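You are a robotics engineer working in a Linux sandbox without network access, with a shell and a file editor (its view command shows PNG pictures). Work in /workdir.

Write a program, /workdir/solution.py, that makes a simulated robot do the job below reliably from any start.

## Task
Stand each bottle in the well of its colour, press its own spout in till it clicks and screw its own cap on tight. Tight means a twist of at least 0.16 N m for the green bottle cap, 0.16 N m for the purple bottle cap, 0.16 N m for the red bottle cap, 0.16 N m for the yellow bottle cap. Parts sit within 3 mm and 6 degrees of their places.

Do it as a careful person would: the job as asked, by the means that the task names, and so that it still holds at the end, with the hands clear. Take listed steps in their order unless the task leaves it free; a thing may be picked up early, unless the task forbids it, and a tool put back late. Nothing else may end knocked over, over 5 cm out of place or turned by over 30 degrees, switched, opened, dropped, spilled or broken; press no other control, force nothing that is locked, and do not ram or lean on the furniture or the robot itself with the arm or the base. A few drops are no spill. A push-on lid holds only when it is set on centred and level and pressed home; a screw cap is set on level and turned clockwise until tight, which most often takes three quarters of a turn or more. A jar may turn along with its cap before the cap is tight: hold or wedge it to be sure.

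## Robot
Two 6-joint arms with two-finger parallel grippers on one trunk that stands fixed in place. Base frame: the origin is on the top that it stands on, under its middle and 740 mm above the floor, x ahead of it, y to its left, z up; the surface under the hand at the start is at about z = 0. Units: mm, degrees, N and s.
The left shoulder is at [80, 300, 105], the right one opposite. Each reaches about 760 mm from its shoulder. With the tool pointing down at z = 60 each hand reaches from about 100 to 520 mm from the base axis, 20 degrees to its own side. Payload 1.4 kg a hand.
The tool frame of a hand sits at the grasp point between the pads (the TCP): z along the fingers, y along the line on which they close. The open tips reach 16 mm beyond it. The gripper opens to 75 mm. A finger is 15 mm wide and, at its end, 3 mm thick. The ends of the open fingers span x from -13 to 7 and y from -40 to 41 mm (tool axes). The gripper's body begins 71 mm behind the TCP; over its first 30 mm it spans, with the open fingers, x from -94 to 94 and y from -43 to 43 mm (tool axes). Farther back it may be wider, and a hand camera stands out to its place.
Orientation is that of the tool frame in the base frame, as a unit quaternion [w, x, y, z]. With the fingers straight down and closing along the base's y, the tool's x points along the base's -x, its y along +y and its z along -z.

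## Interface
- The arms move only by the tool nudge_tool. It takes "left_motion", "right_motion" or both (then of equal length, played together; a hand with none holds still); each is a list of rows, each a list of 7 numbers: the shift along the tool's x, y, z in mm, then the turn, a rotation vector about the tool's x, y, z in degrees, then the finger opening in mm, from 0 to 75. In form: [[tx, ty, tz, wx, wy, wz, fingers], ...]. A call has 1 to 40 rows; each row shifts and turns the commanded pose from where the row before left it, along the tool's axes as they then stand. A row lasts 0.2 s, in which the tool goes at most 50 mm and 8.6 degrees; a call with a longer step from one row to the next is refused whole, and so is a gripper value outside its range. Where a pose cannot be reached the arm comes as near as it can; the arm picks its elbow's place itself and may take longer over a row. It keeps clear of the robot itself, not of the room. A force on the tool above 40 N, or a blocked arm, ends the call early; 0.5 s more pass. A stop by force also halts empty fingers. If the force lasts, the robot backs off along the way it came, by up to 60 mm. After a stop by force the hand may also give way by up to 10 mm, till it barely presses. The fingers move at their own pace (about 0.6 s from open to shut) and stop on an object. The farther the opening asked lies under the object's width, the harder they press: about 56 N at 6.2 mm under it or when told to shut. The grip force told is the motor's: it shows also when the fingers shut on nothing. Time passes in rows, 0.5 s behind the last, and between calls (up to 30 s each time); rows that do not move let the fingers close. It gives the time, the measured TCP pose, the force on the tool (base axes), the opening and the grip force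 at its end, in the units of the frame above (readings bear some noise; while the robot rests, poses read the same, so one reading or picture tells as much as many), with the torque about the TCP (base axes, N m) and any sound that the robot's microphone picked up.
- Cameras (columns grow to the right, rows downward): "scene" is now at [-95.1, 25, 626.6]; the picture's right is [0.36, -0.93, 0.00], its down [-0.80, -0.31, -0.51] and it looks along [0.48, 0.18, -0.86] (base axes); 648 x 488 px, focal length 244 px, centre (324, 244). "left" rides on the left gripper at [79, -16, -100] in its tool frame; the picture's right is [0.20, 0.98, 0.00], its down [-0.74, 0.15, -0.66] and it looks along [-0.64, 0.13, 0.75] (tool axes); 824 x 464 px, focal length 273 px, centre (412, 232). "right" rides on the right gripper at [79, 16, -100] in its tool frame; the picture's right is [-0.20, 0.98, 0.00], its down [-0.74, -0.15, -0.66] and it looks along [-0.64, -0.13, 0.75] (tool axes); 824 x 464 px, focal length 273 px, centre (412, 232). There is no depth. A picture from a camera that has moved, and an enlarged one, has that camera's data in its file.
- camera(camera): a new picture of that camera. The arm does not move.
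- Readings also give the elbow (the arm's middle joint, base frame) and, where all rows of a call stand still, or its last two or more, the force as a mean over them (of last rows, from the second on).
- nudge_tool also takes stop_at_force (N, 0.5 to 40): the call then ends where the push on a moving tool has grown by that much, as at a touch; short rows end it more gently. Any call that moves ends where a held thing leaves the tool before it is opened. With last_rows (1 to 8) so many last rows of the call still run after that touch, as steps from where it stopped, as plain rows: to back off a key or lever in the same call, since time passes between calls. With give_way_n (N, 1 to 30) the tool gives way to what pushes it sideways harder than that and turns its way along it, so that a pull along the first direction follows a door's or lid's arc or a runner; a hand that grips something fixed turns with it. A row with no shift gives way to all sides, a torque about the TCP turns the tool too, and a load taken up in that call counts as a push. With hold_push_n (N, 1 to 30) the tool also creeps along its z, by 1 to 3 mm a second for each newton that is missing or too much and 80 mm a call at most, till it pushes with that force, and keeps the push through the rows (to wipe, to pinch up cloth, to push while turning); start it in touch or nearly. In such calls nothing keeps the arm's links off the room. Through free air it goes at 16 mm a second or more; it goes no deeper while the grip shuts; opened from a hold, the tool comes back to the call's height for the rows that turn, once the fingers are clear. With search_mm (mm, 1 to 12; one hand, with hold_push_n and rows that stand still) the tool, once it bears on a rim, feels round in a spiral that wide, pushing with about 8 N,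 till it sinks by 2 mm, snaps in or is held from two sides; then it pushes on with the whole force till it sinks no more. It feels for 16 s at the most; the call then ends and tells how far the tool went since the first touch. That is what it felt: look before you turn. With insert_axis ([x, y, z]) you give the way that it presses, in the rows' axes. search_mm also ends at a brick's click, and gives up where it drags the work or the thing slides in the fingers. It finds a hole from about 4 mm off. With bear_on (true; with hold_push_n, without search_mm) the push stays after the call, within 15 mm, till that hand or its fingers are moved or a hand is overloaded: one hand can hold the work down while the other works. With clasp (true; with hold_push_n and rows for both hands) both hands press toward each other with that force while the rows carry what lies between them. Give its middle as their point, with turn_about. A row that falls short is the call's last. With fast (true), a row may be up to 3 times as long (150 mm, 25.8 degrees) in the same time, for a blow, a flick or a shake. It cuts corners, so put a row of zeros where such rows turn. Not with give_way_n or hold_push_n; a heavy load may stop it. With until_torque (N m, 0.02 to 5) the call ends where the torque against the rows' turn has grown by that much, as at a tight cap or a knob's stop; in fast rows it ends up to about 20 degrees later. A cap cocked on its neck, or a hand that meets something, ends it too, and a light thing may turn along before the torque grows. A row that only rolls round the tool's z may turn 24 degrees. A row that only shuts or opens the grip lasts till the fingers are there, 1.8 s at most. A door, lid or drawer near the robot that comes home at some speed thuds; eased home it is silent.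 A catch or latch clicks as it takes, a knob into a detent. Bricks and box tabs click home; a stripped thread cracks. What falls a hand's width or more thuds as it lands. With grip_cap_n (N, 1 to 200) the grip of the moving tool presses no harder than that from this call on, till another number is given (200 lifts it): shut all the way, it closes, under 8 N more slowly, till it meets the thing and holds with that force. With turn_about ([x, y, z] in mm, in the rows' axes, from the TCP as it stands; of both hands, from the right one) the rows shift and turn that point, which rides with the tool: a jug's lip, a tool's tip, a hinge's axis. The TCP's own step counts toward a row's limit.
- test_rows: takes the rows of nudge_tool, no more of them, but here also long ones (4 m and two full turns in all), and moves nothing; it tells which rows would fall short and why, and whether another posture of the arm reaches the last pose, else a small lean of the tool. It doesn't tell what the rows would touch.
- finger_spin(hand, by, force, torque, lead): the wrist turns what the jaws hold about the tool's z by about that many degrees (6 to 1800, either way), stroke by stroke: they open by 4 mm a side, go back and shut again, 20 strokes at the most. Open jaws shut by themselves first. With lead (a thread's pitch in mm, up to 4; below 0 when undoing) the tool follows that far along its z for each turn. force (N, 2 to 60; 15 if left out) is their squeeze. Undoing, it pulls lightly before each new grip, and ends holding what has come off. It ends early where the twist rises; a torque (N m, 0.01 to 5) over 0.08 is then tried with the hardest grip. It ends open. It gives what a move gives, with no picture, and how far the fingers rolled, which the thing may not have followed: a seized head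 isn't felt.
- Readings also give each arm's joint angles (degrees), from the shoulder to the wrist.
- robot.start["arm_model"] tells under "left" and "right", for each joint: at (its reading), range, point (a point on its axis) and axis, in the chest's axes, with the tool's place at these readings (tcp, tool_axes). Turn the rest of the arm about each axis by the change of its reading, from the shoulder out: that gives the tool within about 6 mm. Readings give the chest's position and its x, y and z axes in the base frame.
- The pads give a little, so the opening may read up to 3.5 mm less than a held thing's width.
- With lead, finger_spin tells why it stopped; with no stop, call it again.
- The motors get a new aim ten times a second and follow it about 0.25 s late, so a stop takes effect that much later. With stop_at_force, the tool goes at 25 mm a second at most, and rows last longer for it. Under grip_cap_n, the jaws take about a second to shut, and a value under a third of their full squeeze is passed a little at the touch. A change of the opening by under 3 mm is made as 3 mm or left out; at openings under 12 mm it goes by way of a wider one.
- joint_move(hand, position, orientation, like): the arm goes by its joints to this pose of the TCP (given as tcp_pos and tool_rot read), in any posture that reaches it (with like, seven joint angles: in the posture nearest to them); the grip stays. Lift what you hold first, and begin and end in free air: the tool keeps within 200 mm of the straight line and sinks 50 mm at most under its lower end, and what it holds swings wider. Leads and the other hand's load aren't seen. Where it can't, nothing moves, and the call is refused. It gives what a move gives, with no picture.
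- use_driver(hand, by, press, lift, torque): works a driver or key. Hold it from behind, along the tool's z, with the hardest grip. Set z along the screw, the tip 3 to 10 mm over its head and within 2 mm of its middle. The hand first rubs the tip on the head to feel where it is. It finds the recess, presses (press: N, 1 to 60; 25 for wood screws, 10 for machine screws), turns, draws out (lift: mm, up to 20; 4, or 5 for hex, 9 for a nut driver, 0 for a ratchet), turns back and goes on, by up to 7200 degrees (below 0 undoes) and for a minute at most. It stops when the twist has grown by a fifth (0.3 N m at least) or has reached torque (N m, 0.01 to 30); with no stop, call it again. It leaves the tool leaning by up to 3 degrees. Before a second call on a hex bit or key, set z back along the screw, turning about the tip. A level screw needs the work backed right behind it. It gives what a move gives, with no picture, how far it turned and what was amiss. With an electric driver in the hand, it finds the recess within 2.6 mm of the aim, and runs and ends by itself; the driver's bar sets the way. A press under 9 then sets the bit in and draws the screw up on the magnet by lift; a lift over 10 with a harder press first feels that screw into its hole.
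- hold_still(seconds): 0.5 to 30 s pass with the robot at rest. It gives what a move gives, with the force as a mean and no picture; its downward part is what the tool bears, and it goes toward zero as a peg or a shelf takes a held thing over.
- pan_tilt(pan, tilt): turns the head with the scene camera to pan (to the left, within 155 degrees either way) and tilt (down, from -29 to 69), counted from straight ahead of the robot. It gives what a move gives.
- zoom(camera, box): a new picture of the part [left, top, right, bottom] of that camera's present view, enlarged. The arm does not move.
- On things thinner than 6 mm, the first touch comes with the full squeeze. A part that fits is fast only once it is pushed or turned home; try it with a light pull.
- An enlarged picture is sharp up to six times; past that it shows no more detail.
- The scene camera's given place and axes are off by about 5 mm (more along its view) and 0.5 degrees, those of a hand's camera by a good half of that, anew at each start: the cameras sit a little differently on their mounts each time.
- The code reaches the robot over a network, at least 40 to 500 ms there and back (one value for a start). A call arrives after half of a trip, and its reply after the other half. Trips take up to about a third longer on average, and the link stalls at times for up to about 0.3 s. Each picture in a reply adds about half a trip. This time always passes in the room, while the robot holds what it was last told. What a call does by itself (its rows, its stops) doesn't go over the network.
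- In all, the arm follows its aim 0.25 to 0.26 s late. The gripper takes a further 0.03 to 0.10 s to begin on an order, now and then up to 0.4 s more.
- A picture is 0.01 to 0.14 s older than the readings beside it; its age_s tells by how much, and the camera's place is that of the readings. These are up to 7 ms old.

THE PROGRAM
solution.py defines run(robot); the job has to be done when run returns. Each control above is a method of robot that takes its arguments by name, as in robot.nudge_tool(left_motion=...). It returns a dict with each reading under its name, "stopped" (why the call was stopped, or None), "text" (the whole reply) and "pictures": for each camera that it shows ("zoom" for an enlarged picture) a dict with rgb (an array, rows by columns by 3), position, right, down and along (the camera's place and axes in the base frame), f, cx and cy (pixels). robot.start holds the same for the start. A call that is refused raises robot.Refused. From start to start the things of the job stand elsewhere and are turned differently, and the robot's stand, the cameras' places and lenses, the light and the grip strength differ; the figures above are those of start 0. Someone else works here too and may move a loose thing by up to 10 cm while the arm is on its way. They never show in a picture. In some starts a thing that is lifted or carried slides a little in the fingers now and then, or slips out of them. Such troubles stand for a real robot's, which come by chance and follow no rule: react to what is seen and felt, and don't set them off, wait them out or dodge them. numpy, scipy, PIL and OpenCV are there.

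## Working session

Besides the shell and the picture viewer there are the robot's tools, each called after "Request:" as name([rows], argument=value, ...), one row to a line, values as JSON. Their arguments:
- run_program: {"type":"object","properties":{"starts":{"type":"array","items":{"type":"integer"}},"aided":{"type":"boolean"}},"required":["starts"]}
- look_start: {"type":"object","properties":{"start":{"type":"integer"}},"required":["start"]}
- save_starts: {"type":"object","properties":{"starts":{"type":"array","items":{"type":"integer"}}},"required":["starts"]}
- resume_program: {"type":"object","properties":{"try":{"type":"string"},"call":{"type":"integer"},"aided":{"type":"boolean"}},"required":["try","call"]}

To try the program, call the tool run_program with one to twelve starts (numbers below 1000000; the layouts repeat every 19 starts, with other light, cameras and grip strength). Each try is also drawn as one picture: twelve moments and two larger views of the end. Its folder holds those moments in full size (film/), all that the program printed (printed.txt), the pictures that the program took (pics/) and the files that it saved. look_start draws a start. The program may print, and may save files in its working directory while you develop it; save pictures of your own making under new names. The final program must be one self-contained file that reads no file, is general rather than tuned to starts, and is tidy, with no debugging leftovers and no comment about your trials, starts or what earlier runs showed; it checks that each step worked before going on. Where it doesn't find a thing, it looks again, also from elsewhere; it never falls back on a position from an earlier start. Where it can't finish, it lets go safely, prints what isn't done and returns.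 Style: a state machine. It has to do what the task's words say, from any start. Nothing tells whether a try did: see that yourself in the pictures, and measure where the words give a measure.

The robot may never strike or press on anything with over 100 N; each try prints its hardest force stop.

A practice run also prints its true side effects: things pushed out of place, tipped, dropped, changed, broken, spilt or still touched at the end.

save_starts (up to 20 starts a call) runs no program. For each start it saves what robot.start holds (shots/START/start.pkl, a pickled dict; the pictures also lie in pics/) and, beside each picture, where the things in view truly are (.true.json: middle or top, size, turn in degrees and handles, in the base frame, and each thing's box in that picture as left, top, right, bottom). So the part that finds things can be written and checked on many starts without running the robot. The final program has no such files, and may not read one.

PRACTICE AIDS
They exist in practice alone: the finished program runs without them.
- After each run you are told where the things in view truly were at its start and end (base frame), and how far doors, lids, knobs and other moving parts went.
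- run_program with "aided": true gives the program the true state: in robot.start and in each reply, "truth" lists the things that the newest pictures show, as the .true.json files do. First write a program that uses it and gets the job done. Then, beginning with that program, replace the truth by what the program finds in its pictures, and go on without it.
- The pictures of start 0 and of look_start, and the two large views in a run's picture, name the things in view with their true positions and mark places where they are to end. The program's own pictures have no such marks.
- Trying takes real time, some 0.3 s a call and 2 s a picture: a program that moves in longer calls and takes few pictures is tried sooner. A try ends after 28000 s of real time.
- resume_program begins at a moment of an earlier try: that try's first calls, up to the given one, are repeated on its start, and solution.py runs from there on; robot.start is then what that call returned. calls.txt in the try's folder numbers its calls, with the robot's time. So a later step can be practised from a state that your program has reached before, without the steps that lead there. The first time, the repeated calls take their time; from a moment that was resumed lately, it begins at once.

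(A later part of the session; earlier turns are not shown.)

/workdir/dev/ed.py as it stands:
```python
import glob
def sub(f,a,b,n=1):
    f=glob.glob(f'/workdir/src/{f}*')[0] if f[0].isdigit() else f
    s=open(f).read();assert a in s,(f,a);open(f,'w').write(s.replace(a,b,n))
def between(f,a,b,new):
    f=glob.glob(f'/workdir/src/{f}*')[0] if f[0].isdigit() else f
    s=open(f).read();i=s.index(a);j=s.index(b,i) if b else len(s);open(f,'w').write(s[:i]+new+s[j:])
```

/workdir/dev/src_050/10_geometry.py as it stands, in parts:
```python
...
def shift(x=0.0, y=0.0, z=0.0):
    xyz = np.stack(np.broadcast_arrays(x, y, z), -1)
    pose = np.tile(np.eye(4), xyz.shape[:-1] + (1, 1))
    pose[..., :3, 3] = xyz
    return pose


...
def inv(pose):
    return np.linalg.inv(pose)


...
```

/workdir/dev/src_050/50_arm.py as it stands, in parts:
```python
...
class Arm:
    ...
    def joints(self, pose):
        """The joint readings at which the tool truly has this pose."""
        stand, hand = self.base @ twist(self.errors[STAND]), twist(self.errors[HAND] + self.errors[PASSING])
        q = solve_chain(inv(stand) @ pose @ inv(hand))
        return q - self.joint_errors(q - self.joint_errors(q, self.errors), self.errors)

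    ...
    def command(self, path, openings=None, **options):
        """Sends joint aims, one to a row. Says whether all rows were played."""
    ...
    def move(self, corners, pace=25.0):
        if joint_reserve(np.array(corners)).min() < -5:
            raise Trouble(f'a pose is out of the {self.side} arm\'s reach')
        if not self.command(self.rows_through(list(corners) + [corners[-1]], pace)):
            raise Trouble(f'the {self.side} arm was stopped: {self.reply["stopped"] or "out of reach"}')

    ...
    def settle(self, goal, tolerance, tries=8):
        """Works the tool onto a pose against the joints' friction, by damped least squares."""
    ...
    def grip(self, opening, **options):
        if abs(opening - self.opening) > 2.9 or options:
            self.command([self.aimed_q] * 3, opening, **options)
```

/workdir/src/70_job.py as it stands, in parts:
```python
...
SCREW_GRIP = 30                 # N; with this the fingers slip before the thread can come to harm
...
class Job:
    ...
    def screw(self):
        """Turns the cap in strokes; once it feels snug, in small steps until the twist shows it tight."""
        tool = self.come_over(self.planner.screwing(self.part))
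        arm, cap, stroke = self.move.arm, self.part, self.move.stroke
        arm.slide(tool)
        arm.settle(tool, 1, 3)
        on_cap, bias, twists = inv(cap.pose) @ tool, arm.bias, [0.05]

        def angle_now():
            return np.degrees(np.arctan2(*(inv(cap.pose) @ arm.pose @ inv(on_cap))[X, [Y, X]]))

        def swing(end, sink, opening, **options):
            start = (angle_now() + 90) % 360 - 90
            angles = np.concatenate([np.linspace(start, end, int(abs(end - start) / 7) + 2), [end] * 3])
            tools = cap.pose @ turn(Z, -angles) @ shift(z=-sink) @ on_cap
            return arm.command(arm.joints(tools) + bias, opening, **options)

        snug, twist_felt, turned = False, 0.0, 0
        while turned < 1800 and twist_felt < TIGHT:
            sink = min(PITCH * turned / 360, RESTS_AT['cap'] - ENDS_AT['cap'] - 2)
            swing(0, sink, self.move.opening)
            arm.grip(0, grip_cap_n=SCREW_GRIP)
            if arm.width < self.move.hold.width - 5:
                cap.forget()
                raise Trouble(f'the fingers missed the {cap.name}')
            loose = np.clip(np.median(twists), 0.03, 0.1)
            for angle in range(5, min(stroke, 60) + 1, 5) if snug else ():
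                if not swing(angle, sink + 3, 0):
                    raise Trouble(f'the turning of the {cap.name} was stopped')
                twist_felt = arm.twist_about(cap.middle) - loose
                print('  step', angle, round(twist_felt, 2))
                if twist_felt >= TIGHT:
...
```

```bash
cd /workdir && sed -n 1,470p src/70_job.py
```

```text
# ---------------------------------------------------------------- the job

SCENE_DOUBT = np.diag([4, 4, 7, 0.5, 0.5, 0.5])**2
GRIPPED = np.array([2, 0.5, 2, 1, 1.5, 1])
SLID = np.array([4, 0.6, 4, 2, 8, 2])
SWINGS_IN_HAND = np.vstack([turn(Y, range(-60, 61, 20)), turn(Z, (-24, -12, 12, 24))])
PADS = np.array([1, 0, 8])                                      # where the fingers bear on a part
MOST_SLIDE = {'bottle': 33, 'spout': 17, 'cap': 17}             # slid farther, a part would have left the pads
PECKS = (0, -2.5, 2.5, 0, -4.5, 4.5, -1.5, 1.5, -6.5)           # a camera judges distance least well
PRESS_FORCES = (14, 19, 24, 29, 34)
LIGHT_GRIP = 4                  # N; held with this, a part can still tip in the fingers
SCREW_GRIP = 30                 # N; with this the fingers slip before the thread can come to harm
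SNUG, TIGHT = 0.09, 0.28        # N m beyond what a loose cap takes; the job asks for 0.16
NEAR_SIGHT = 330.0              # beyond this the head's camera places a part better than a hand's
MOST_TROUBLES = 40


class Job:
    """A state machine: each state is a method that returns the next state."""

    def __init__(self, robot):
        self.robot = robot
        self.world = World()
        self.arms = [Arm(robot, side) for side in ('left', 'right')]
        self.planner = Planner(self.world, self.arms)
        self.head = camera_pose(robot.start['pictures']['scene'])
        self.head_mount = np.eye(4)                             # how far its camera is from that
        self.white = white_of(robot.start['pictures']['scene']['rgb'])
        self.move = None                                        # what a hand is busy with
        self.part = None                                        # to be examined, pressed or screwed
        self.spin = np.eye(4)                                   # how the held part is to be turned
        self.troubles = 0

    def run(self):
        state = self.fold
        while state:
            state = self.step(state)

    def step(self, state):
        try:
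            return state()
        except Exception as trouble:
            print(f'{state.__name__}: {trouble}')
            self.troubles += 1
            return self.recover if self.troubles < MOST_TROUBLES + 8 else self.report

    # ------------------------------------------------------------ looking and travelling

    def scene_view(self, picture):
        view = View(picture, self.white, camera_pose(picture) @ self.head_mount)
        for arm in self.arms:
            boxes = [apply(at, grid(*np.outer(half, [-1, 1]))) for at, half, _ in arm.solids(arm.q)]
            view.wipe(view.labels, [(boxes, DARK | PLAIN)], np.eye(4), 10)
        return view

    def scan(self):
        """Searches all that the head's camera sees, in nine enlarged parts."""
        width, height = self.robot.start['pictures']['scene']['rgb'].shape[1::-1]
        boxes = [[left, top, left + width // 3, top + height // 3 + 1]
                 for top in (0, height // 3, height - height // 3 - 1) for left in range(0, width, width // 3)]
        view = self.scene_view(stitch([self.robot.zoom(camera='scene', box=box)['pictures']['zoom'] for box in boxes]))
        first = self.world.rack.pose is None
        self.world.find_fixtures(view)
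        if self.world.rack.pose is not None:
            if not first:
                view.pose = self.world.sight(view, SCENE_DOUBT).camera
            self.world.update(view)
            if first:
                self.head_mount = inv(view.pose) @ self.world.sight(view, SCENE_DOUBT, np.inf, LEVEL).camera

    def lookouts(self, arm, points, count, least_dip=38):
        """Postures to look from; they keep above any bottle that may stand there unseen."""
        unseen = any(thing.kind == 'bottle' for thing in self.world.missing())
        return lookouts(self.planner.space(arm), points, NECK_TOP + 15 if unseen else 35, count, least_dip)

    def vantages(self):
        """Looks from one place after another: from the hands, past the arms, with the head turned."""
        for arm in self.planner.able:
            points = apply(self.world.rack.pose, grid([-420, -210, 0, 210, 420], [-190, 0, 190], [0]))
            nearer = points[points[:, Y] * arm.sign > -60]
            for point in sorted(nearer, key=lambda point: norm(point - arm.base[:3, 3])):
                postures = self.lookouts(arm, [point], 1500)
                if len(postures):
                    self.travel(arm, min(postures, key=lambda q: norm(q - arm.q)))
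                    yield self.look(arm)
            self.park(arm)
        for arm in self.arms:
            self.travel(arm, arm.first_q)
        yield self.scan()
        pan, pitch = self.robot.start['head pan, tilt']
        for arm, aside in zip(self.arms, (45, -45)):
            self.park(arm)
            self.robot.pan_tilt(pan=pan + aside, tilt=pitch)
            self.scan()
            self.robot.pan_tilt(pan=pan, tilt=pitch)
            yield

    def glance(self):
        """Checks with the head's camera that the loose parts are still where they were."""
        points = [thing.middle for thing in self.world.things()]
        view = self.scene_view(take_picture(self.robot, 'scene', self.head, points, 110))
        view.pose = self.world.sight(view, SCENE_DOUBT / 9).camera
        self.world.update(view)

    def look(self, arm, points=None, margin=0.0, doubted=None):
        """Takes a picture from the hand, and learns from it where the hand and the parts are."""
        arm.forget_posture()
        view = arm.view(points, margin)
        if all(part.held is None for part in self.world.parts.values()):
            self.world.update(view, doubted, NEAR_SIGHT)
        fit = self.world.sight(view, arm.camera_doubt(arm.q)[1], NEAR_SIGHT)
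        arm.learn(fit)
        view.pose = fit.camera
        return view

    def travel(self, arm, goal, load=None, gaps=(25, 14, 8, 3)):
        space = self.planner.space(arm, load=load, now=True)
        for gap in gaps:
            path = space.route(goal, arm.width if load else max(arm.width, arm.opening), gap)
            if path is not None:
                return arm.follow(path, 12.0 if load else 25.0)
        raise Trouble(f'the {arm.side} arm has no free way')

    def park(self, arm):
        arm.parking = self.planner.parking(arm)
        if not arm.parked:
            self.travel(arm, arm.parking)

    # ------------------------------------------------------------ states

    def fold(self):
        """Draws both arms back, out of the head camera's view."""
        for arm in self.arms:
            arm.follow([np.append(arm.q[0], FOLDED[1:]), arm.parking])
        return self.survey

    def survey(self):
        self.scan()
        return self.choose if all(thing.colour for thing in self.world.missing()) else self.search

    def search(self):
        self.move = None
        for thing in self.world.missing():
            thing.searches += bool(self.planner.able) or not thing.colour
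        for _ in self.vantages():
            if not self.world.missing():
                break
        return self.choose

    def choose(self):
        """Draws the arms back, looks over the table and decides what comes next."""
        self.move = None
        for arm in self.arms:
            self.park(arm)
        parts = self.world.due()
        if not parts or self.troubles >= MOST_TROUBLES:
            return self.report
        if self.world.rack.pose is None:
            return self.search if self.world.rack.searches < 2 else self.report
        self.glance()
        if any(not arm.calibrated and arm.calibrations < 2 for arm in self.arms):
            return self.calibrate
        if not self.planner.able:
            return self.report
        if any(thing.searches < (3 if thing in parts else 1) for thing in self.world.missing()):
            return self.search
        parts = [part for part in parts if part.pose is not None]
        for part in parts:
            if part.placed:
                part.tries += 1
                self.part = part
                return self.press if part.kind == 'spout' else self.screw
        for part in self.world.loose():
            if part.pending and not part.examined and not self.planner.any_picks(part):
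                self.part = part
                return self.examine
        self.move = self.planner.choose(parts)
        if not self.move:
            for part in parts:
                part.tries += 2
                for thing in (*self.world.in_the_way(part), part):
                    thing.forget()
                    thing.examined = False
            raise Trouble('no way to take the ' + ' or the '.join(part.name for part in parts))
        self.move.part.tries += 1
        return self.approach

    def calibrate(self):
        """Looks at the rack from several postures, to learn an arm's errors."""
        arm = min((arm for arm in self.arms if not arm.calibrated), key=lambda arm: arm.calibrations)
        arm.calibrations += 1
        rack = self.world.rack
        postures = self.lookouts(arm, apply(rack.pose, grid([-60, 0, 60], [0], [20])), 8000)
        learnt = 0
        for choice in np.array_split(postures, 10) if len(postures) >= 10 else ():
            best = max(choice[:30], key=lambda q: np.linalg.slogdet(arm.camera_doubt(q)[1])[1] * bool(learnt)
                       - norm(q - arm.q) / 100)
            self.travel(arm, best, gaps=(30, 20))
            if not arm.mount_known:
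                arm.find_mount()
            arm.forget_posture()
            view, doubt = arm.view(apply(rack.pose, rack.shape.pieces[0]), 60), arm.camera_doubt(arm.q)[1]
            first = likely_step(view, [thing for thing in self.world.things() if thing.kind != 'leaflet'], doubt)
            fit = Fit(view, [(rack, rack.pose, FIXED)], doubt, (6, 4, 3, 2, 1, 1), first)
            if arm.mount_known and fit.agreement[0] > 0.35:
                arm.learn(fit)
                learnt += 1
                view.pose = fit.camera
                self.world.update(view, within=NEAR_SIGHT)
                if learnt == 6:
                    arm.calibrated = True
                    return self.choose
        raise Trouble(f'the {arm.side} camera does not make out the rack')

    def examine(self):
        """Looks from close above at a part that seems impossible to take, in case it was misjudged."""
        part = self.part
        part.examined = True
        for least_dip in (65, 20):
            for arm in sorted(self.planner.able, key=lambda arm: norm(arm.base[:3, 3] - part.middle)):
                postures = self.lookouts(arm, [part.middle], 6000, least_dip)
                if len(postures):
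                    cameras = (arm.tool(postures) @ arm.mount)[:, :3, 3]
                    self.travel(arm, postures[norm(cameras - part.middle).argmin()])
                    self.look(arm, part.middle, 90, doubted=part)
                    return self.choose
        return self.choose

    def replan(self):
        """Plans the move again with what the hand has seen. Gives how far its tool turned, if it still works."""
        old = self.move
        self.move = None if old.part.pose is None else self.planner.revised(old)
        return self.move and norm(untwist(inv(old.tool) @ self.move.tool)[3:])

    def approach(self):
        """Goes above the part and looks at it, first from farther off."""
        arm, part = self.move.arm, self.move.part
        arm.grip(OPEN)
        far = np.vstack([arm.joints(raised(self.move.tool, np.array([90, 75, 60]), back)) for back in (0.5, 1, 1.5)])
        far = far[(self.planner.space(arm).gaps(far, OPEN) > 10) & (far[:, 2] > STRETCHED) & arm.sees(far, part.middle)]
        if not len(far):
            far = self.lookouts(arm, [part.middle], 12000, 20)
            far = far[np.argsort(norm((far - arm.joints(self.move.tool)) * JOINT_TRAVEL))]
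        if len(far):
            self.travel(arm, far[0])
            self.look(arm, doubted=part)
            if self.replan() is None:
                return self.choose
        for _ in range(3):
            arm.grip(self.move.opening)
            self.travel(arm, arm.joints(raised(self.move.tool, RISES[-1], 0.5)))
            self.look(arm, part.middle, part.shape.height / 2 + 35, doubted=part)
            turned = self.replan()
            if turned is None:
                return self.choose
            if turned < 8:
                return self.grasp
        raise Trouble(f'the {part.name} keeps moving')

    def grasp(self):
        arm, part, tool, hold = self.move.arm, self.move.part, self.move.tool, self.move.hold
        arm.grip(self.move.opening)
        for rise, tolerance in ((RISES[-1], 1.5), (RISES[-2], 0.8), (5, 1.0), (0, 1.0)):
            arm.slide(raised(tool, rise, 0.5))
            arm.settle(raised(tool, rise, 0.5), tolerance, 4)
        arm.grip(0, grip_cap_n=LIGHT_GRIP if hold.roll else hold.grip)
        held = shift(*(inv(arm.pose) @ tool)[:3, 3] * [1, 0, 1]) @ hold.held
        if hold.roll:
            tool = self.tip_square(arm, tool)
            arm.grip(0, grip_cap_n=hold.grip)
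        if not -4 < arm.width - hold.width < 2.5:
            raise Trouble(f'the fingers closed to {arm.width} mm on the {part.name}')
        part.held = held
        arm.slide(raised(tool, RISES[-1], 0.5))
        self.feel(arm, part, first=True)
        return self.carry

    def tip_square(self, arm, tool):
        """Moves a rolled hand aside, so that the bottle tips on its edge into the hold. Gives the tool's new pose."""
        aside = (NECK_TOP - 8) * np.sin(np.radians(-self.move.hold.roll)) * tool[:3, Y] * [1, 1, 0]
        space = self.planner.space(arm, {self.move.part: None})
        for pose in shift(*np.outer(aside, (1 / 3, 2 / 3, 1))) @ tool:
            if space.gaps(arm.joints(pose[None]), arm.width)[0] < 0:
                break
            tool = pose
            arm.command(arm.rows_through([arm.joints(tool) + arm.bias] * 2, 6))
        return tool

    def holding(self):
        return self.move.part.held is not None and self.move.arm.width > self.move.hold.width - 6

    def check_grip(self):
        if not self.holding():
            raise Trouble(f'the {self.move.part.name} has slipped out')

    def feel(self, arm, part, first=False):
        """Finds how the part sits in the fingers, taking it to have slid only if that shows clearly.

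        Seen end on, its sides mirror the room, and its distance from the camera always shows only faintly.
        """
        self.check_grip()
        most = MOST_SLIDE[part.kind]
        view = arm.view(apply(arm.pose @ part.held, np.vstack(part.shape.pieces)), 0.7 * most)
        part.pose = arm.pose @ part.held
        view.labels = self.world.unhidden(view, part)
        view.pose = arm.mount
        line = apply(part.held, part.shape.middle) - arm.mount[:3, 3]
        line /= norm(line)
        side_on = abs(line @ part.held[:3, Z]) < 0.8
        fits = [Fit(view, [(part, part.held, GRIPPED)], reaches=(2, 1.5, 1, 0.6))]
        rolls = turn(Z, np.unique(self.move.hold.roll * np.array([-0.5, -0.25, 0, 0.25])))
        for along in range(7, 7 - most, -7) if side_on else ():
            fits += [Fit(view, [(part, roll @ part.held @ shift(z=along), SLID)], reaches=(5, 3, 2, 1, 0.6))
                     for roll in rolls]
        plain = max(fit.agreement[0] for fit in fits)
        if plain < (0.5 if part.kind == 'bottle' and side_on else 0.22):
            swung = [Fit(view, [(part, swing @ part.held @ shift(z=along), SLID)], reaches=(5, 3, 2, 1, 0.6))
                     for swing in SWINGS_IN_HAND for along in (0, -7, 7)]
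            fits += [fit for fit in swung if fit.agreement[0] > max(0.45, plain + 0.2)]
        fits[1:] = [fit for fit in fits[1:] if norm(apply(fit.poses[0] @ inv(part.held), PADS) - PADS) < most]
        best = max(fits, key=lambda fit: fit.agreement[0] + 0.13 * (fit is fits[0]))
        if best.agreement[0] > 0.2:
            farther = line * (line @ apply(best.poses[0] - part.held, part.shape.middle))
            doubt = 0 if best is not fits[0] else 0.5 if first else 1
            part.held = shift(*-doubt * farther) @ best.poses[0]
        part.pose = arm.pose @ part.held

    def carry(self):
        move, arm, part = self.move, self.move.arm, self.move.part
        hold = Hold(move.hold.width, inv(part.held), move.hold.spins)
        goal, rise = self.world.seat(part), WAY_IN[part.kind] + 12
        costs, openings = self.planner.seat_costs(arm, part, [hold])
        if move.goal is not None or move.troubles or np.isinf(costs.min()):
            move.goal, move.drop, hold = self.planner.unloading(move, hold)
            goal, rise = shift(z=move.drop) @ move.goal, 25
            costs, openings = hold_costs(self.planner.space(arm), goal, [hold])
        self.spin = hold.tools[costs.argmin()] @ part.held
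        move.opening = openings.flat[costs.argmin()] or move.opening
        self.travel(arm, arm.joints(shift(z=rise) @ goal @ self.spin @ inv(part.held)), part)
        return self.fit if move.goal is None else self.lay_down

    def let_go(self):
        arm, part = self.move.arm, self.move.part
        self.check_grip()
        arm.relax()
        part.pose, part.held = arm.pose @ part.held, None
        arm.grip(self.move.opening)
        arm.lift()

    def lay_down(self):
        arm, part = self.move.arm, self.move.part
        self.feel(arm, part)
        tool = shift(z=self.move.drop) @ self.move.goal @ self.spin @ inv(part.held)
        if self.planner.space(arm).gaps(arm.joints(tool[None]), arm.width)[0] < -2:
            raise Trouble(f'the {part.name} has slid too far to be laid down here')
        for rise in (6, -1):
            arm.slide(shift(z=rise) @ tool)
            arm.settle(shift(z=rise) @ tool, 1.2, 3)
        self.let_go()
        part.pose = self.move.goal
        self.look(arm, doubted=part)
        return self.choose

    def over_seat(self, rise, ahead=0.0, aside=0.0):
        """The tool's pose with the held part above its place; `ahead` is along the camera's view."""
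        part = self.move.part
        pose = shift(z=rise) @ self.world.seat(part) @ self.spin @ inv(part.held)
        across = pose[:3, Y] * [1, 1, 0]
        offset = np.multiply.outer(ahead, np.cross(across, [0, 0, 1])) + np.multiply.outer(aside, across)
        return shift(*offset.T) @ pose

    def lower(self, ahead):
        """Lowers the held part, with a wiggle wherever it is held up. Says whether it got home."""
        arm, home = self.move.arm, HOME[self.move.part.kind]

        def height():
            return (arm.pose - self.over_seat(0))[Z, 3]

        for _ in range(7):
            goal = max(height() - 12, -5)
            arm.slide(self.over_seat(goal, ahead), 3)
            before = height()
            print('  in', ahead, goal, (arm.pose - self.over_seat(0))[:3, 3].round(1), arm.reply[arm.side + '_force'])
            if before > goal + 4 and before > home:
                angle, size = np.arange(30) * np.pi / 3.5, 6 * np.sin(np.linspace(0.3, 3.1, 30))
                path = self.over_seat(before - 4, ahead + size * np.sin(angle), size * np.cos(angle))
                arm.move(arm.joints(path) + arm.bias + arm.lead_for(arm.q, [0, 0, -0.7]))
                print('  wiggled', (arm.pose - self.over_seat(0))[:3, 3].round(1), arm.reply[arm.side + '_force'])
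            if height() <= 4 or height() > max(before - 2.5, goal + 4):
                break
        return height() <= home

    def fit(self):
        """Sets the held part in its place, trying a little nearer and farther if need be."""
        arm, part = self.move.arm, self.move.part
        hover = WAY_IN[part.kind] + 4
        for each in self.arms:
            each.heard = ''
        for attempt, ahead in enumerate(PECKS):
            for rise in (hover + 6, hover) if attempt % 3 == 0 else ():
                arm.slide(self.over_seat(rise))
                arm.settle(self.over_seat(rise), 1.5, 3)
                self.look(arm)
                if rise > hover:
                    self.feel(arm, part)
            arm.slide(self.over_seat(hover, ahead))
            arm.settle(self.over_seat(hover, ahead), 0.6, 4)
            if self.lower(ahead):
                break
        else:
            raise Trouble(f'the {part.name} does not go in')
        arm.slide(self.over_seat(-6, ahead), 3)
        print('  home', (arm.pose - self.over_seat(0))[:3, 3].round(1), arm.reply[arm.side + '_force'])
        self.let_go()
        self.world.place(part, self.spin)
        if self.inspect(arm, part) > 6 and part.kind == 'bottle':
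            part.forget()
            raise Trouble(f'the {part.name} is not down in its well')
        self.part, part.done = part, part.kind == 'bottle'
        return {'bottle': self.choose, 'spout': self.press, 'cap': self.screw}[part.kind]

    def inspect(self, arm, part):
        """Checks that a part is at its place, and gives its height above where it is to end."""
        view = self.look(arm, part.middle, 70)
        view.labels = self.world.unhidden(view, part)
        fit = Fit(view, [(part, part.pose, ON_BOTTLE)], reaches=(6, 4, 2, 1, 0.6))
        met, bare = probe_shares(view, view.labels, part, fit.poses[0])
        height = (fit.poses[0] - self.world.seat(part))[Z, 3] + RESTS_AT[part.kind] - ENDS_AT[part.kind]
        print('  inspect', part.name, round(met, 2), round(bare, 2), round(fit.agreement[0], 2), round(height, 1))
        if met < 0.2 < bare or fit.agreement[0] < 0.15 and bare > 0.3:
            part.forget()
            raise Trouble(f'the {part.name} is not at its place')
        return height

    def come_over(self, move):
        """Brings the hand over a part that sits at its place, and gives the tool's pose on it."""
        if not move:
            raise Trouble(f'the {self.part.name} is out of reach from above')
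        self.move, arm, part = move, move.arm, move.part
        on_part = inv(part.pose) @ move.tool
        self.park(self.planner.other(arm))
        arm.grip(move.opening)
        self.travel(arm, arm.joints(shift(z=22) @ move.tool))
        self.look(arm)
        self.inspect(arm, part)
        return part.pose @ on_part

    def press(self):
        """Presses on the spout's flange with the fingertips, harder each time, till it clicks."""
        tool = self.come_over(self.planner.pressing(self.part))
        arm, spout = self.move.arm, self.part
        for rise in (16, 4):
            arm.slide(shift(z=rise) @ tool)
            arm.settle(shift(z=rise) @ tool, 0.7)
        arm.slide(shift(z=-2) @ tool, 3)
        q = arm.q
        for force in PRESS_FORCES:
            if not arm.command(arm.rows_through([q + arm.lead_for(q, [0, 0, -force])] * 3, 12)) or 'snap' in arm.heard:
                break
        print('  press', force, arm.reply[arm.side + '_mean force'], (arm.pose - tool)[:3, 3])
        arm.relax()
        arm.lift()
        spout.done = any('snap' in each.heard for each in self.arms)
        self.inspect(arm, spout)
        if not spout.done:
            raise Trouble(f'the {spout.name} did not click')
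        return self.choose
```

```bash
cd /workdir && cp -r src dev/src_074 && cat dev/capoff.py && python - <<'E'
exec(open('dev/ed.py').read())
sub('70',"on_cap, bias, twists = inv(cap.pose) @ tool, arm.bias, [0.05]","on_cap, twists = inv(cap.pose) @ tool, [0.05]")
sub('70',"return arm.command(arm.joints(tools) + bias, opening, **options)","return arm.command(arm.joints(tools) + arm.bias, opening, **options)")
sub('70',"""            swing(0, sink, self.move.opening)
            arm.grip(0, grip_cap_n=SCREW_GRIP)
""","""            swing(0, sink, self.move.opening)
            arm.settle(cap.pose @ shift(z=-sink) @ on_cap, 1.5, 3 if snug else 0)
            arm.grip(0, grip_cap_n=SCREW_GRIP)
""")
E
python build.py && grep -n "def screwing" -A32 src/60_planner.py
```

```text
exec(open('dev/st.py').read())
ALL=[]
for d in sorted(sum((glob.glob(f'runs/{p}*') for p in sys.argv[1:]),[])):
    run=d[5:];T=trace(run);S=sorted(glob.glob(d+'/s[0-9]*.pkl'));out=[]
    for f in S:
        if not f.endswith('_screw.pkl'): continue
        n0=int(f.split('/')[-1][1:5]);nxt=[g for g in S if int(g.split('/')[-1][1:5])>n0][0];n1=int(nxt.split('/')[-1][1:5])
        j=U(open(nxt,'rb')).load()[0];cap=j.part;c=j.world.seat(cap)[:3,3]+[0,0,20];offs=[];last=[]
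        for n,h,kw,r in T:
            if n0<n<=n1 and kw.get('grip_cap_n')==30:
                a=j.arms[h=='right'];a.note(r);P=a.pose;xh=P[:3,0]*[1,1,0];xh/=norm(xh)
                offs.append((c-apply(P,[1,0,4.]))@xh);w=r[h+'_grip_width']
        if offs: out.append(f'{cap.colour[0]}{h[0]} {offs[0]:.0f},{np.median(offs[1:] or [0]):.0f},{offs[-1]:.0f}');ALL.append(offs[-1])
    print(run,' | '.join(out))
print(np.percentile(ALL,[0,10,50,90,100]))
430:    def screwing(self, cap):
431-        """The best way to turn a cap in strokes; the move's tool is at the start of one."""
432-        moves = []
433-        for arm in self.able:
434-            costs, _ = hold_costs(self.space(arm, {cap: None}), cap.pose, SCREW_HOLDS, np.array([-10, 6, 22]), 0, (12,))
435-            for steps in (2, 3, 4, 6, 8, 10, 12):
436-                worst = np.max([np.roll(costs, step, 1) for step in range(steps + 1)], 0)
437-                for hold, row in zip(SCREW_HOLDS, worst):
438-                    moves.append(Move(row.min() + hold.cost + arm.parked + 24 / steps, cap, arm, hold,
439-                                      cap.pose @ hold.tools[row.argmin()], 44))
440-                    moves[-1].stroke = steps * ANY_SPIN[1]
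441-        return cheapest(moves)
442-
443-    def hemmed_in(self, part):
444-        """Whether the part will be much harder to take once the bottles stand in the rack."""
445-        later = cheapest(self.any_picks(part, self.filled_rack()))
446-        if later and later.cost < 7:
447-            return False
448-        now = cheapest(self.any_picks(part))
449-        return now and (not later or later.cost > now.cost + 2)
450-
451-    def blockers(self, part):
452-        """The loose parts that keep the hands from this one, the nearest first."""
453-        distances = {other: norm((other.middle - part.middle)[:2]) for other in self.world.loose() if other is not part}
454-        near = [other for other in sorted(distances, key=distances.get) if distances[other] < 110 and other.tries < 3]
455-        return near if not self.any_picks(part) and self.any_picks(part, dict.fromkeys(near)) else []
456-
457-    def choose(self, parts):
458-        """The next move toward fitting one of these parts, or None."""
459-        for part in self.world.loose() if parts[0].kind == 'bottle' else ():
460-            if part.kind != 'bottle' and part.pending and self.hemmed_in(part) and (move := self.staged(part)):
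461-                return move
462-        move = cheapest(self.direct(part) for part in parts)
```

```bash
cd /workdir && python - <<'E'
exec(open('dev/ed.py').read())
sub('70',"""            arm.settle(cap.pose @ shift(z=-sink) @ on_cap, 1.5, 3 if snug else 0)
""","""            if snug:
                arm.settle(cap.pose @ shift(z=-sink) @ on_cap, 1.5, 3)
""")
E
python build.py
```

```text
(no output)
```

Request:
run_program(starts=[211,212,214,215,217,219,220,221,222,223,224,226])

```text
start 211: the program ran to its end; ended at 1649 s after 888 calls; force stops 0; side effects: none; picture: runs/075_start211/film.png
truly, at the start (base frame, mm): green bottle middle [202.0, -108.0, 44.0], turned 128.0 degrees; purple bottle middle [169.0, 34.0, 44.0], turned -168.0 degrees; red bottle middle [410.0, -373.0, 44.0], turned -10.0 degrees; yellow bottle middle [241.0, -323.0, 44.0], turned 63.0 degrees; green spout middle [552.0, -340.0, 11.0], turned 57.0 degrees; green bottle cap middle [397.0, -148.0, 16.0], turned 56.0 degrees; purple spout middle [687.0, -335.0, 11.0], turned 21.0 degrees; purple bottle cap middle [472.0, -174.0, 16.0], turned 59.0 degrees; red spout middle [736.0, -425.0, 11.0], turned 11.0 degrees; red bottle cap middle [679.0, -492.0, 16.0], turned -88.0 degrees; yellow spout middle [465.0, -589.0, 11.0], turned -44.0 degrees; yellow bottle cap middle [734.0, -569.0, 16.0], turned 146.0 degrees; spout board middle [543.0, -532.0, 8.0], turned -45.0 degrees; bottle leaflet middle [584.0, -19.0, 133.0], turned -39.0 degrees
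truly, at the end (base frame, mm): green bottle middle [304.0, -180.0, 52.0], turned 132.0 degrees; purple bottle middle [355.0, -231.0, 52.0], turned 132.0 degrees; red bottle middle [407.0, -281.0, 52.0], turned 45.0 degrees; yellow bottle middle [457.0, -332.0, 52.0], turned 42.0 degrees; green bottle cap middle [304.0, -180.0, 101.0], turned 149.0 degrees; purple bottle cap middle [355.0, -231.0, 101.0], turned 163.0 degrees; red spout middle [407.0, -281.0, 102.0], turned 56.0 degrees; red bottle cap middle [771.0, -551.0, 16.0], turned 113.0 degrees; yellow bottle cap middle [457.0, -332.0, 101.0], turned -133.0 degrees; spout board middle [543.0, -532.0, 8.0], turned -45.0 degrees
grasp: the fingers closed to 0.0 mm on the red cap
choose: no way to take the red cap
choose: no way to take the red cap
choose: no way to take the red cap
choose: no way to take the red cap
Not done: red cap
calls 888 done gb pb rb yb gc pc yc gs ps rs ys

start 212: the program ran to its end; ended at 1821 s after 865 calls; force stops 0; side effects: none; picture: runs/075_start212/film.png
truly, at the start (base frame, mm): green bottle middle [310.0, 334.0, 44.0], turned -74.0 degrees; purple bottle middle [559.0, 164.0, 44.0], turned -25.0 degrees; red bottle middle [534.0, 397.0, 44.0], turned -136.0 degrees; yellow bottle middle [696.0, 376.0, 44.0], turned -126.0 degrees; green spout middle [349.0, 149.0, 11.0], turned -124.0 degrees; green bottle cap middle [197.0, -58.0, 16.0], turned -105.0 degrees; purple spout middle [97.0, -103.0, 11.0], turned 61.0 degrees; purple bottle cap middle [357.0, -13.0, 16.0], turned 112.0 degrees; red spout middle [201.0, -191.0, 11.0], turned -63.0 degrees; red bottle cap middle [256.0, 213.0, 16.0], turned 16.0 degrees; yellow spout middle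 [246.0, -106.0, 11.0], turned 147.0 degrees; yellow bottle cap middle [277.0, -2.0, 16.0], turned 59.0 degrees; spout board middle [175.0, 23.0, 8.0], turned -135.0 degrees; bottle leaflet middle [736.0, 10.0, 133.0], turned -131.0 degrees
truly, at the end (base frame, mm): green bottle middle [527.0, 262.0, 52.0], turned -138.0 degrees; purple bottle middle [477.0, 211.0, 52.0], turned -48.0 degrees; red bottle middle [426.0, 160.0, 52.0], turned 132.0 degrees; yellow bottle middle [375.0, 109.0, 52.0], turned -137.0 degrees; green bottle cap middle [527.0, 262.0, 101.0], turned 112.0 degrees; purple bottle cap middle [477.0, 211.0, 101.0], turned -155.0 degrees; red bottle cap middle [426.0, 160.0, 101.0], turned 129.0 degrees; yellow bottle cap middle [375.0, 109.0, 101.0], turned 179.0 degrees
All bottles are in their wells, spouts in and caps tight.
calls 865 done gb pb rb yb gc pc rc yc gs ps rs ys

start 214: the program ran to its end; ended at 1973 s after 885 calls; force stops 0; side effects: none; picture: runs/075_start214/film.png
truly, at the start (base frame, mm): green bottle middle [452.0, 63.0, 44.0], turned -134.0 degrees; purple bottle middle [286.0, 209.0, 44.0], turned -109.0 degrees; red bottle middle [496.0, 171.0, 44.0], turned 20.0 degrees; yellow bottle middle [423.0, 273.0, 44.0], turned 84.0 degrees; green spout middle [10.0, 89.0, 11.0], turned -82.0 degrees; green bottle cap middle [223.0, 138.0, 16.0], turned -180.0 degrees; purple spout middle [284.0, -332.0, 11.0], turned 55.0 degrees; purple bottle cap middle [473.0, -40.0, 16.0], turned 62.0 degrees; red spout middle [186.0, 84.0, 11.0], turned 60.0 degrees; red bottle cap middle [346.0, -65.0, 16.0], turned 161.0 degrees; yellow spout middle [432.0, -114.0, 11.0], turned -156.0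 degrees; yellow bottle cap middle [280.0, -205.0, 16.0], turned -52.0 degrees; bottle leaflet middle [541.0, -208.0, 133.0], turned -138.0 degrees; spout board middle [34.0, -119.0, 8.0], turned -135.0 degrees
truly, at the end (base frame, mm): green bottle middle [386.0, 120.0, 52.0], turned -138.0 degrees; purple bottle middle [335.0, 69.0, 52.0], turned -138.0 degrees; red bottle middle [284.0, 18.0, 52.0], turned 42.0 degrees; yellow bottle middle [233.0, -33.0, 52.0], turned 43.0 degrees; green bottle cap middle [386.0, 120.0, 101.0], turned 133.0 degrees; purple spout middle [335.0, 69.0, 102.0], turned -110.0 degrees; purple bottle cap middle [335.0, 69.0, 101.0], turned 162.0 degrees; red bottle cap middle [284.0, 18.0, 101.0], turned -63.0 degrees; yellow bottle cap middle [233.0, -33.0, 101.0], turned -164.0 degrees; spout board middle [34.0, -119.0, 8.0], turned -135.0 degrees
All bottles are in their wells, spouts in and caps tight.
calls 885 done gb pb rb yb gc pc rc yc gs ps rs ys

start 215: the program ran to its end; ended at 1709 s after 839 calls; force stops 0; side effects: none; picture: runs/075_start215/film.png
truly, at the start (base frame, mm): green bottle middle [322.0, 231.0, 44.0], turned 0.0 degrees; purple bottle middle [478.0, 83.0, 44.0], turned -38.0 degrees; red bottle middle [545.0, 312.0, 44.0], turned 97.0 degrees; yellow bottle middle [409.0, 260.0, 44.0], turned 141.0 degrees; green spout middle [300.0, -222.0, 11.0], turned 7.0 degrees; green bottle cap middle [389.0, 27.0, 16.0], turned -162.0 degrees; purple spout middle [219.0, -102.0, 11.0], turned 131.0 degrees; purple bottle cap middle [429.0, -47.0, 16.0], turned -40.0 degrees; red spout middle [292.0, 182.0, 11.0], turned -36.0 degrees; red bottle cap middle [363.0,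 -82.0, 16.0], turned 87.0 degrees; yellow spout middle [52.0, 86.0, 11.0], turned -175.0 degrees; yellow bottle cap middle [232.0, -184.0, 16.0], turned 7.0 degrees; bottle leaflet middle [567.0, -130.0, 133.0], turned -134.0 degrees; spout board middle [140.0, -13.0, 8.0], turned -135.0 degrees
truly, at the end (base frame, mm): green bottle middle [492.0, 226.0, 52.0], turned -47.0 degrees; purple bottle middle [441.0, 175.0, 52.0], turned -48.0 degrees; red bottle middle [390.0, 125.0, 52.0], turned 43.0 degrees; yellow bottle middle [339.0, 74.0, 52.0], turned 132.0 degrees; green bottle cap middle [492.0, 226.0, 101.0], turned 163.0 degrees; purple bottle cap middle [441.0, 175.0, 101.0], turned -79.0 degrees; red bottle cap middle [390.0, 125.0, 101.0], turned -65.0 degrees; yellow bottle cap middle [339.0, 74.0, 101.0], turned 163.0 degrees
All bottles are in their wells, spouts in and caps tight.
calls 839 done gb pb rb yb gc pc rc yc gs ps rs ys

start 217: the program ran to its end; ended at 1860 s after 982 calls; force stops 0; side effects: none; picture: runs/075_start217/film.png
truly, at the start (base frame, mm): green bottle middle [275.0, 70.0, 44.0], turned 50.0 degrees; purple bottle middle [210.0, -119.0, 44.0], turned 84.0 degrees; red bottle middle [229.0, 35.0, 44.0], turned -50.0 degrees; yellow bottle middle [134.0, 187.0, 44.0], turned 89.0 degrees; green spout middle [569.0, -79.0, 11.0], turned -116.0 degrees; green bottle cap middle [312.0, -345.0, 16.0], turned 36.0 degrees; purple spout middle [597.0, -147.0, 11.0], turned 26.0 degrees; purple bottle cap middle [380.0, -447.0, 16.0], turned 19.0 degrees; red spout middle [656.0, -533.0, 11.0], turned -163.0 degrees; red bottle cap middle [755.0, -323.0, 16.0], turned -155.0 degrees;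 yellow spout middle [447.0, 26.0, 11.0], turned -84.0 degrees; yellow bottle cap middle [544.0, -283.0, 16.0], turned -18.0 degrees; spout board middle [543.0, -390.0, 8.0], turned -45.0 degrees; bottle leaflet middle [617.0, 132.0, 133.0], turned -45.0 degrees
truly, at the end (base frame, mm): green bottle middle [304.0, -38.0, 52.0], turned 43.0 degrees; purple bottle middle [355.0, -89.0, 52.0], turned 132.0 degrees; red bottle middle [406.0, -140.0, 52.0], turned -48.0 degrees; yellow bottle middle [457.0, -191.0, 52.0], turned 42.0 degrees; green bottle cap middle [304.0, -38.0, 101.0], turned -152.0 degrees; purple bottle cap middle [355.0, -89.0, 101.0], turned -94.0 degrees; red spout middle [406.0, -140.0, 102.0], turned 66.0 degrees; red bottle cap middle [406.0, -140.0, 101.0], turned -174.0 degrees; yellow bottle cap middle [457.0, -191.0, 101.0], turned -105.0 degrees; spout board middle [543.0, -390.0, 8.0], turned -45.0 degrees
All bottles are in their wells, spouts in and caps tight.
calls 982 done gb pb rb yb gc pc rc yc gs ps rs ys

start 219: the program ran to its end; ended at 1666 s after 901 calls; force stops 0; side effects: none; picture: runs/075_start219/film.png
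truly, at the start (base frame, mm): green bottle middle [620.0, 364.0, 44.0], turned 163.0 degrees; purple bottle middle [639.0, 194.0, 44.0], turned 137.0 degrees; red bottle middle [529.0, 61.0, 44.0], turned 83.0 degrees; yellow bottle middle [398.0, 288.0, 44.0], turned -106.0 degrees; green spout middle [157.0, -150.0, 11.0], turned 45.0 degrees; green bottle cap middle [398.0, -4.0, 16.0], turned 41.0 degrees; purple spout middle [148.0, 128.0, 11.0], turned 17.0 degrees; purple bottle cap middle [39.0, -138.0, 16.0], turned 52.0 degrees; red spout middle [317.0, 228.0, 11.0], turned 10.0 degrees; red bottle cap middle [240.0, -152.0, 16.0], turned 107.0 degrees; yellow spout middle [490.0, 130.0, 11.0], turned -26.0 degrees; yellow bottle cap middle [395.0, -169.0, 16.0], turned 97.0 degrees; bottle leaflet middle [688.0, -28.0, 133.0], turned -134.0 degrees; spout board middle [140.0, -13.0, 8.0], turned -135.0 degrees
truly, at the end (base frame, mm): green bottle middle [492.0, 226.0, 52.0], turned 132.0 degrees; purple bottle middle [441.0, 175.0, 52.0], turned 132.0 degrees; red bottle middle [390.0, 124.0, 52.0], turned 42.0 degrees; yellow bottle middle [339.0, 74.0, 52.0], turned -138.0 degrees; green bottle cap middle [492.0, 226.0, 101.0], turned 162.0 degrees; purple bottle cap middle [441.0, 175.0, 101.0], turned 136.0 degrees; red bottle cap middle [390.0, 124.0, 101.0], turned -122.0 degrees; yellow bottle cap middle [339.0, 74.0, 101.0], turned -121.0 degrees
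All bottles are in their wells, spouts in and caps tight.
calls 901 done gb pb rb yb gc pc rc yc gs ps rs ys

start 220: the program ran to its end; ended at 2063 s after 973 calls; force stops 0; side effects: none; picture: runs/075_start220/film.png
truly, at the start (base frame, mm): green bottle middle [710.0, 383.0, 44.0], turned -13.0 degrees; purple bottle middle [787.0, 237.0, 44.0], turned 112.0 degrees; red bottle middle [439.0, 294.0, 44.0], turned 54.0 degrees; yellow bottle middle [567.0, 173.0, 44.0], turned -116.0 degrees; green spout middle [83.0, -103.0, 11.0], turned 153.0 degrees; green bottle cap middle [344.0, 279.0, 16.0], turned 159.0 degrees; purple spout middle [304.0, -54.0, 11.0], turned 166.0 degrees; purple bottle cap middle [523.0, 117.0, 16.0], turned -137.0 degrees; red spout middle [396.0, 27.0, 11.0], turned 171.0 degrees; red bottle cap middle [201.0, -141.0, 16.0], turned -146.0 degrees; yellow spout middle [300.0, 186.0, 11.0], turned 77.0 degrees; yellow bottle cap middle [429.0, -25.0, 16.0], turned 26.0 degrees; bottle leaflet middle [587.0, -61.0, 133.0], turned -134.0 degrees; spout board middle [175.0, 23.0, 8.0], turned -135.0 degrees
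truly, at the end (base frame, mm): green bottle middle [528.0, 262.0, 52.0], turned -48.0 degrees; purple bottle middle [477.0, 211.0, 52.0], turned 42.0 degrees; red bottle middle [426.0, 160.0, 52.0], turned 42.0 degrees; yellow bottle middle [375.0, 109.0, 52.0], turned -138.0 degrees; green bottle cap middle [528.0, 262.0, 101.0], turned 87.0 degrees; purple bottle cap middle [477.0, 211.0, 101.0], turned 158.0 degrees; red bottle cap middle [426.0, 160.0, 101.0], turned -121.0 degrees; yellow bottle cap middle [375.0, 109.0, 101.0], turned 146.0 degrees
All bottles are in their wells, spouts in and caps tight.
calls 973 done gb pb rb yb gc pc rc yc gs ps rs ys

start 221: the program ran to its end; ended at 2192 s after 933 calls; force stops 0; side effects: none; picture: runs/075_start221/film.png
truly, at the start (base frame, mm): green bottle middle [615.0, 175.0, 44.0], turned 4.0 degrees; purple bottle middle [641.0, 244.0, 44.0], turned 10.0 degrees; red bottle middle [310.0, 143.0, 44.0], turned -157.0 degrees; green spout middle [225.0, -144.0, 11.0], turned -55.0 degrees; green bottle cap middle [446.0, -21.0, 16.0], turned -145.0 degrees; purple spout middle [253.0, -225.0, 11.0], turned -128.0 degrees; purple bottle cap middle [93.0, 133.0, 16.0], turned -135.0 degrees; red spout middle [230.0, -46.0, 11.0], turned -176.0 degrees; red bottle cap middle [315.0, -66.0, 16.0], turned 76.0 degrees; yellow spout middle [178.0, 110.0, 11.0], turned 95.0 degrees; yellow bottle cap middle [408.0, -80.0, 16.0], turned 128.0 degrees; spout board middle [105.0, -48.0, 8.0], turned -135.0 degrees; bottle leaflet middle [601.0, -123.0, 133.0], turned -129.0 degrees
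truly, at the end (base frame, mm): green bottle middle [457.0, 191.0, 52.0], turned -47.0 degrees; purple bottle middle [406.0, 140.0, 52.0], turned -48.0 degrees; red bottle middle [355.0, 89.0, 52.0], turned -138.0 degrees; yellow bottle middle [304.0, 38.0, 52.0], turned 42.0 degrees; green bottle cap middle [457.0, 191.0, 101.0], turned 155.0 degrees; purple bottle cap middle [406.0, 140.0, 101.0], turned 133.0 degrees; red bottle cap middle [355.0, 89.0, 101.0], turned -63.0 degrees; yellow bottle cap middle [304.0, 38.0, 101.0], turned -122.0 degrees
grasp: the fingers closed to 6.5 mm on the green spout
All bottles are in their wells, spouts in and caps tight.
calls 933 done gb pb rb yb gc pc rc yc gs ps rs ys

start 222: the program ran to its end; ended at 1844 s after 940 calls; force stops 0; side effects: none; picture: runs/075_start222/film.png
truly, at the start (base frame, mm): green bottle middle [567.0, 125.0, 44.0], turned 50.0 degrees; purple bottle middle [619.0, 86.0, 44.0], turned -44.0 degrees; red bottle middle [355.0, 255.0, 44.0], turned 75.0 degrees; yellow bottle middle [457.0, 355.0, 44.0], turned 121.0 degrees; green spout middle [370.0, 25.0, 11.0], turned 179.0 degrees; green bottle cap middle [267.0, 266.0, 16.0], turned -85.0 degrees; purple spout middle [290.0, -73.0, 11.0], turned -154.0 degrees; purple bottle cap middle [348.0, -130.0, 16.0], turned -57.0 degrees; red spout middle [90.0, -141.0, 11.0], turned 107.0 degrees; red bottle cap middle [359.0, -232.0, 16.0], turned -41.0 degrees; yellow spout middle [229.0, 317.0, 11.0], turned 45.0 degrees; yellow bottle cap middle [527.0, 59.0, 16.0], turned 25.0 degrees; spout board middle [175.0, 23.0, 8.0], turned -135.0 degrees
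truly, at the end (base frame, mm): green bottle middle [528.0, 262.0, 52.0], turned 42.0 degrees; purple bottle middle [477.0, 211.0, 52.0], turned -48.0 degrees; red bottle middle [426.0, 160.0, 52.0], turned 42.0 degrees; yellow bottle middle [375.0, 109.0, 52.0], turned 42.0 degrees; green bottle cap middle [528.0, 262.0, 101.0], turned 178.0 degrees; purple bottle cap middle [477.0, 211.0, 101.0], turned -154.0 degrees; red bottle cap middle [426.0, 160.0, 101.0], turned -141.0 degrees; yellow bottle cap middle [375.0, 109.0, 101.0], turned -66.0 degrees
screw: the fingers missed the purple cap
All bottles are in their wells, spouts in and caps tight.
calls 940 done gb pb rb yb gc pc rc yc gs ps rs ys

start 223: the program ran to its end; ended at 2227 s after 1055 calls; force stops 0; side effects: none; picture: runs/075_start223/film.png
truly, at the start (base frame, mm): green bottle middle [28.0, 108.0, 44.0], turned -8.0 degrees; purple bottle middle [300.0, -156.0, 44.0], turned 180.0 degrees; red bottle middle [183.0, -34.0, 44.0], turned -176.0 degrees; yellow bottle middle [347.0, 31.0, 44.0], turned 109.0 degrees; green spout middle [545.0, -86.0, 11.0], turned -33.0 degrees; green bottle cap middle [766.0, -284.0, 16.0], turned -115.0 degrees; purple spout middle [474.0, -527.0, 11.0], turned -83.0 degrees; purple bottle cap middle [167.0, -132.0, 16.0], turned -45.0 degrees; red spout middle [468.0, -426.0, 11.0], turned 47.0 degrees; red bottle cap middle [707.0, -139.0, 16.0], turned -86.0 degrees; yellow spout middle [558.0, -277.0, 11.0], turned -144.0 degrees; yellow bottle cap middle [672.0, -365.0, 16.0], turned 128.0 degrees; spout board middle [543.0, -390.0, 8.0], turned -45.0 degrees; bottle leaflet middle [604.0, 138.0, 133.0], turned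 -43.0 degrees
truly, at the end (base frame, mm): green bottle middle [304.0, -38.0, 52.0], turned -137.0 degrees; purple bottle middle [355.0, -89.0, 52.0], turned -138.0 degrees; red bottle middle [406.0, -140.0, 52.0], turned 132.0 degrees; yellow bottle middle [457.0, -191.0, 52.0], turned 133.0 degrees; green bottle cap middle [304.0, -38.0, 101.0], turned 164.0 degrees; purple bottle cap middle [355.0, -89.0, 101.0], turned -108.0 degrees; red bottle cap middle [406.0, -140.0, 101.0], turned -105.0 degrees; yellow spout middle [457.0, -191.0, 102.0], turned -143.0 degrees; yellow bottle cap middle [457.0, -191.0, 101.0], turned 160.0 degrees; spout board middle [543.0, -390.0, 8.0], turned -45.0 degrees
All bottles are in their wells, spouts in and caps tight.
calls 1055 done gb pb rb yb gc pc rc yc gs ps rs ys

start 224: the program ran to its end; ended at 2057 s after 997 calls; force stops 0; side effects: none; picture: runs/075_start224/film.png
truly, at the start (base frame, mm): green bottle middle [610.0, 255.0, 44.0], turned -156.0 degrees; purple bottle middle [475.0, 280.0, 44.0], turned 72.0 degrees; red bottle middle [526.0, 134.0, 44.0], turned 27.0 degrees; yellow bottle middle [725.0, 111.0, 44.0], turned 156.0 degrees; green spout middle [218.0, -48.0, 11.0], turned -88.0 degrees; green bottle cap middle [-5.0, -182.0, 16.0], turned 26.0 degrees; purple spout middle [218.0, -203.0, 11.0], turned -162.0 degrees; purple bottle cap middle [234.0, -117.0, 16.0], turned -110.0 degrees; red spout middle [307.0, 199.0, 11.0], turned 147.0 degrees; red bottle cap middle [409.0, -57.0, 16.0], turned 49.0 degrees; yellow spout middle [393.0, 191.0, 11.0], turned 69.0 degrees; yellow bottle cap middle [458.0, 8.0, 16.0], turned -17.0 degrees; bottle leaflet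 middle [600.0, -149.0, 133.0], turned -137.0 degrees; spout board middle [105.0, -48.0, 8.0], turned -135.0 degrees
truly, at the end (base frame, mm): green bottle middle [457.0, 191.0, 52.0], turned 132.0 degrees; purple bottle middle [406.0, 140.0, 52.0], turned 42.0 degrees; red bottle middle [355.0, 89.0, 52.0], turned 42.0 degrees; yellow bottle middle [304.0, 38.0, 52.0], turned 132.0 degrees; green bottle cap middle [457.0, 191.0, 101.0], turned 130.0 degrees; purple bottle cap middle [406.0, 140.0, 101.0], turned -152.0 degrees; red bottle cap middle [355.0, 89.0, 101.0], turned 163.0 degrees; yellow bottle cap middle [304.0, 38.0, 101.0], turned -165.0 degrees
grasp: the fingers closed to 23.2 mm on the yellow spout
All bottles are in their wells, spouts in and caps tight.
calls 997 done gb pb rb yb gc pc rc yc gs ps rs ys

start 226: the program ran to its end; ended at 1798 s after 851 calls; force stops 0; side effects: none; picture: runs/075_start226/film.png
truly, at the start (base frame, mm): green bottle middle [605.0, 400.0, 44.0], turned -162.0 degrees; purple bottle middle [330.0, 209.0, 44.0], turned 27.0 degrees; red bottle middle [433.0, 344.0, 44.0], turned -28.0 degrees; yellow bottle middle [313.0, 279.0, 44.0], turned 64.0 degrees; green spout middle [404.0, -107.0, 11.0], turned -69.0 degrees; green bottle cap middle [367.0, -156.0, 16.0], turned -123.0 degrees; purple spout middle [328.0, -106.0, 11.0], turned -29.0 degrees; purple bottle cap middle [260.0, -77.0, 16.0], turned 73.0 degrees; red spout middle [183.0, -148.0, 11.0], turned -94.0 degrees; red bottle cap middle [242.0, 228.0, 16.0], turned 69.0 degrees; yellow spout middle [545.0, 31.0, 11.0], turned -73.0 degrees; yellow bottle cap middle [438.0, 5.0, 16.0], turned 120.0 degrees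; bottle leaflet middle [676.0, -45.0, 133.0], turned -139.0 degrees; spout board middle [140.0, -13.0, 8.0], turned -135.0 degrees
truly, at the end (base frame, mm): green bottle middle [492.0, 226.0, 52.0], turned 132.0 degrees; purple bottle middle [441.0, 175.0, 52.0], turned 42.0 degrees; red bottle middle [390.0, 124.0, 52.0], turned -47.0 degrees; yellow bottle middle [339.0, 74.0, 52.0], turned 42.0 degrees; green bottle cap middle [492.0, 226.0, 101.0], turned 162.0 degrees; purple bottle cap middle [441.0, 175.0, 101.0], turned 147.0 degrees; red bottle cap middle [390.0, 124.0, 101.0], turned 147.0 degrees; yellow bottle cap middle [339.0, 74.0, 101.0], turned -122.0 degrees
All bottles are in their wells, spouts in and caps tight.
calls 851 done gb pb rb yb gc pc rc yc gs ps rs ys
```

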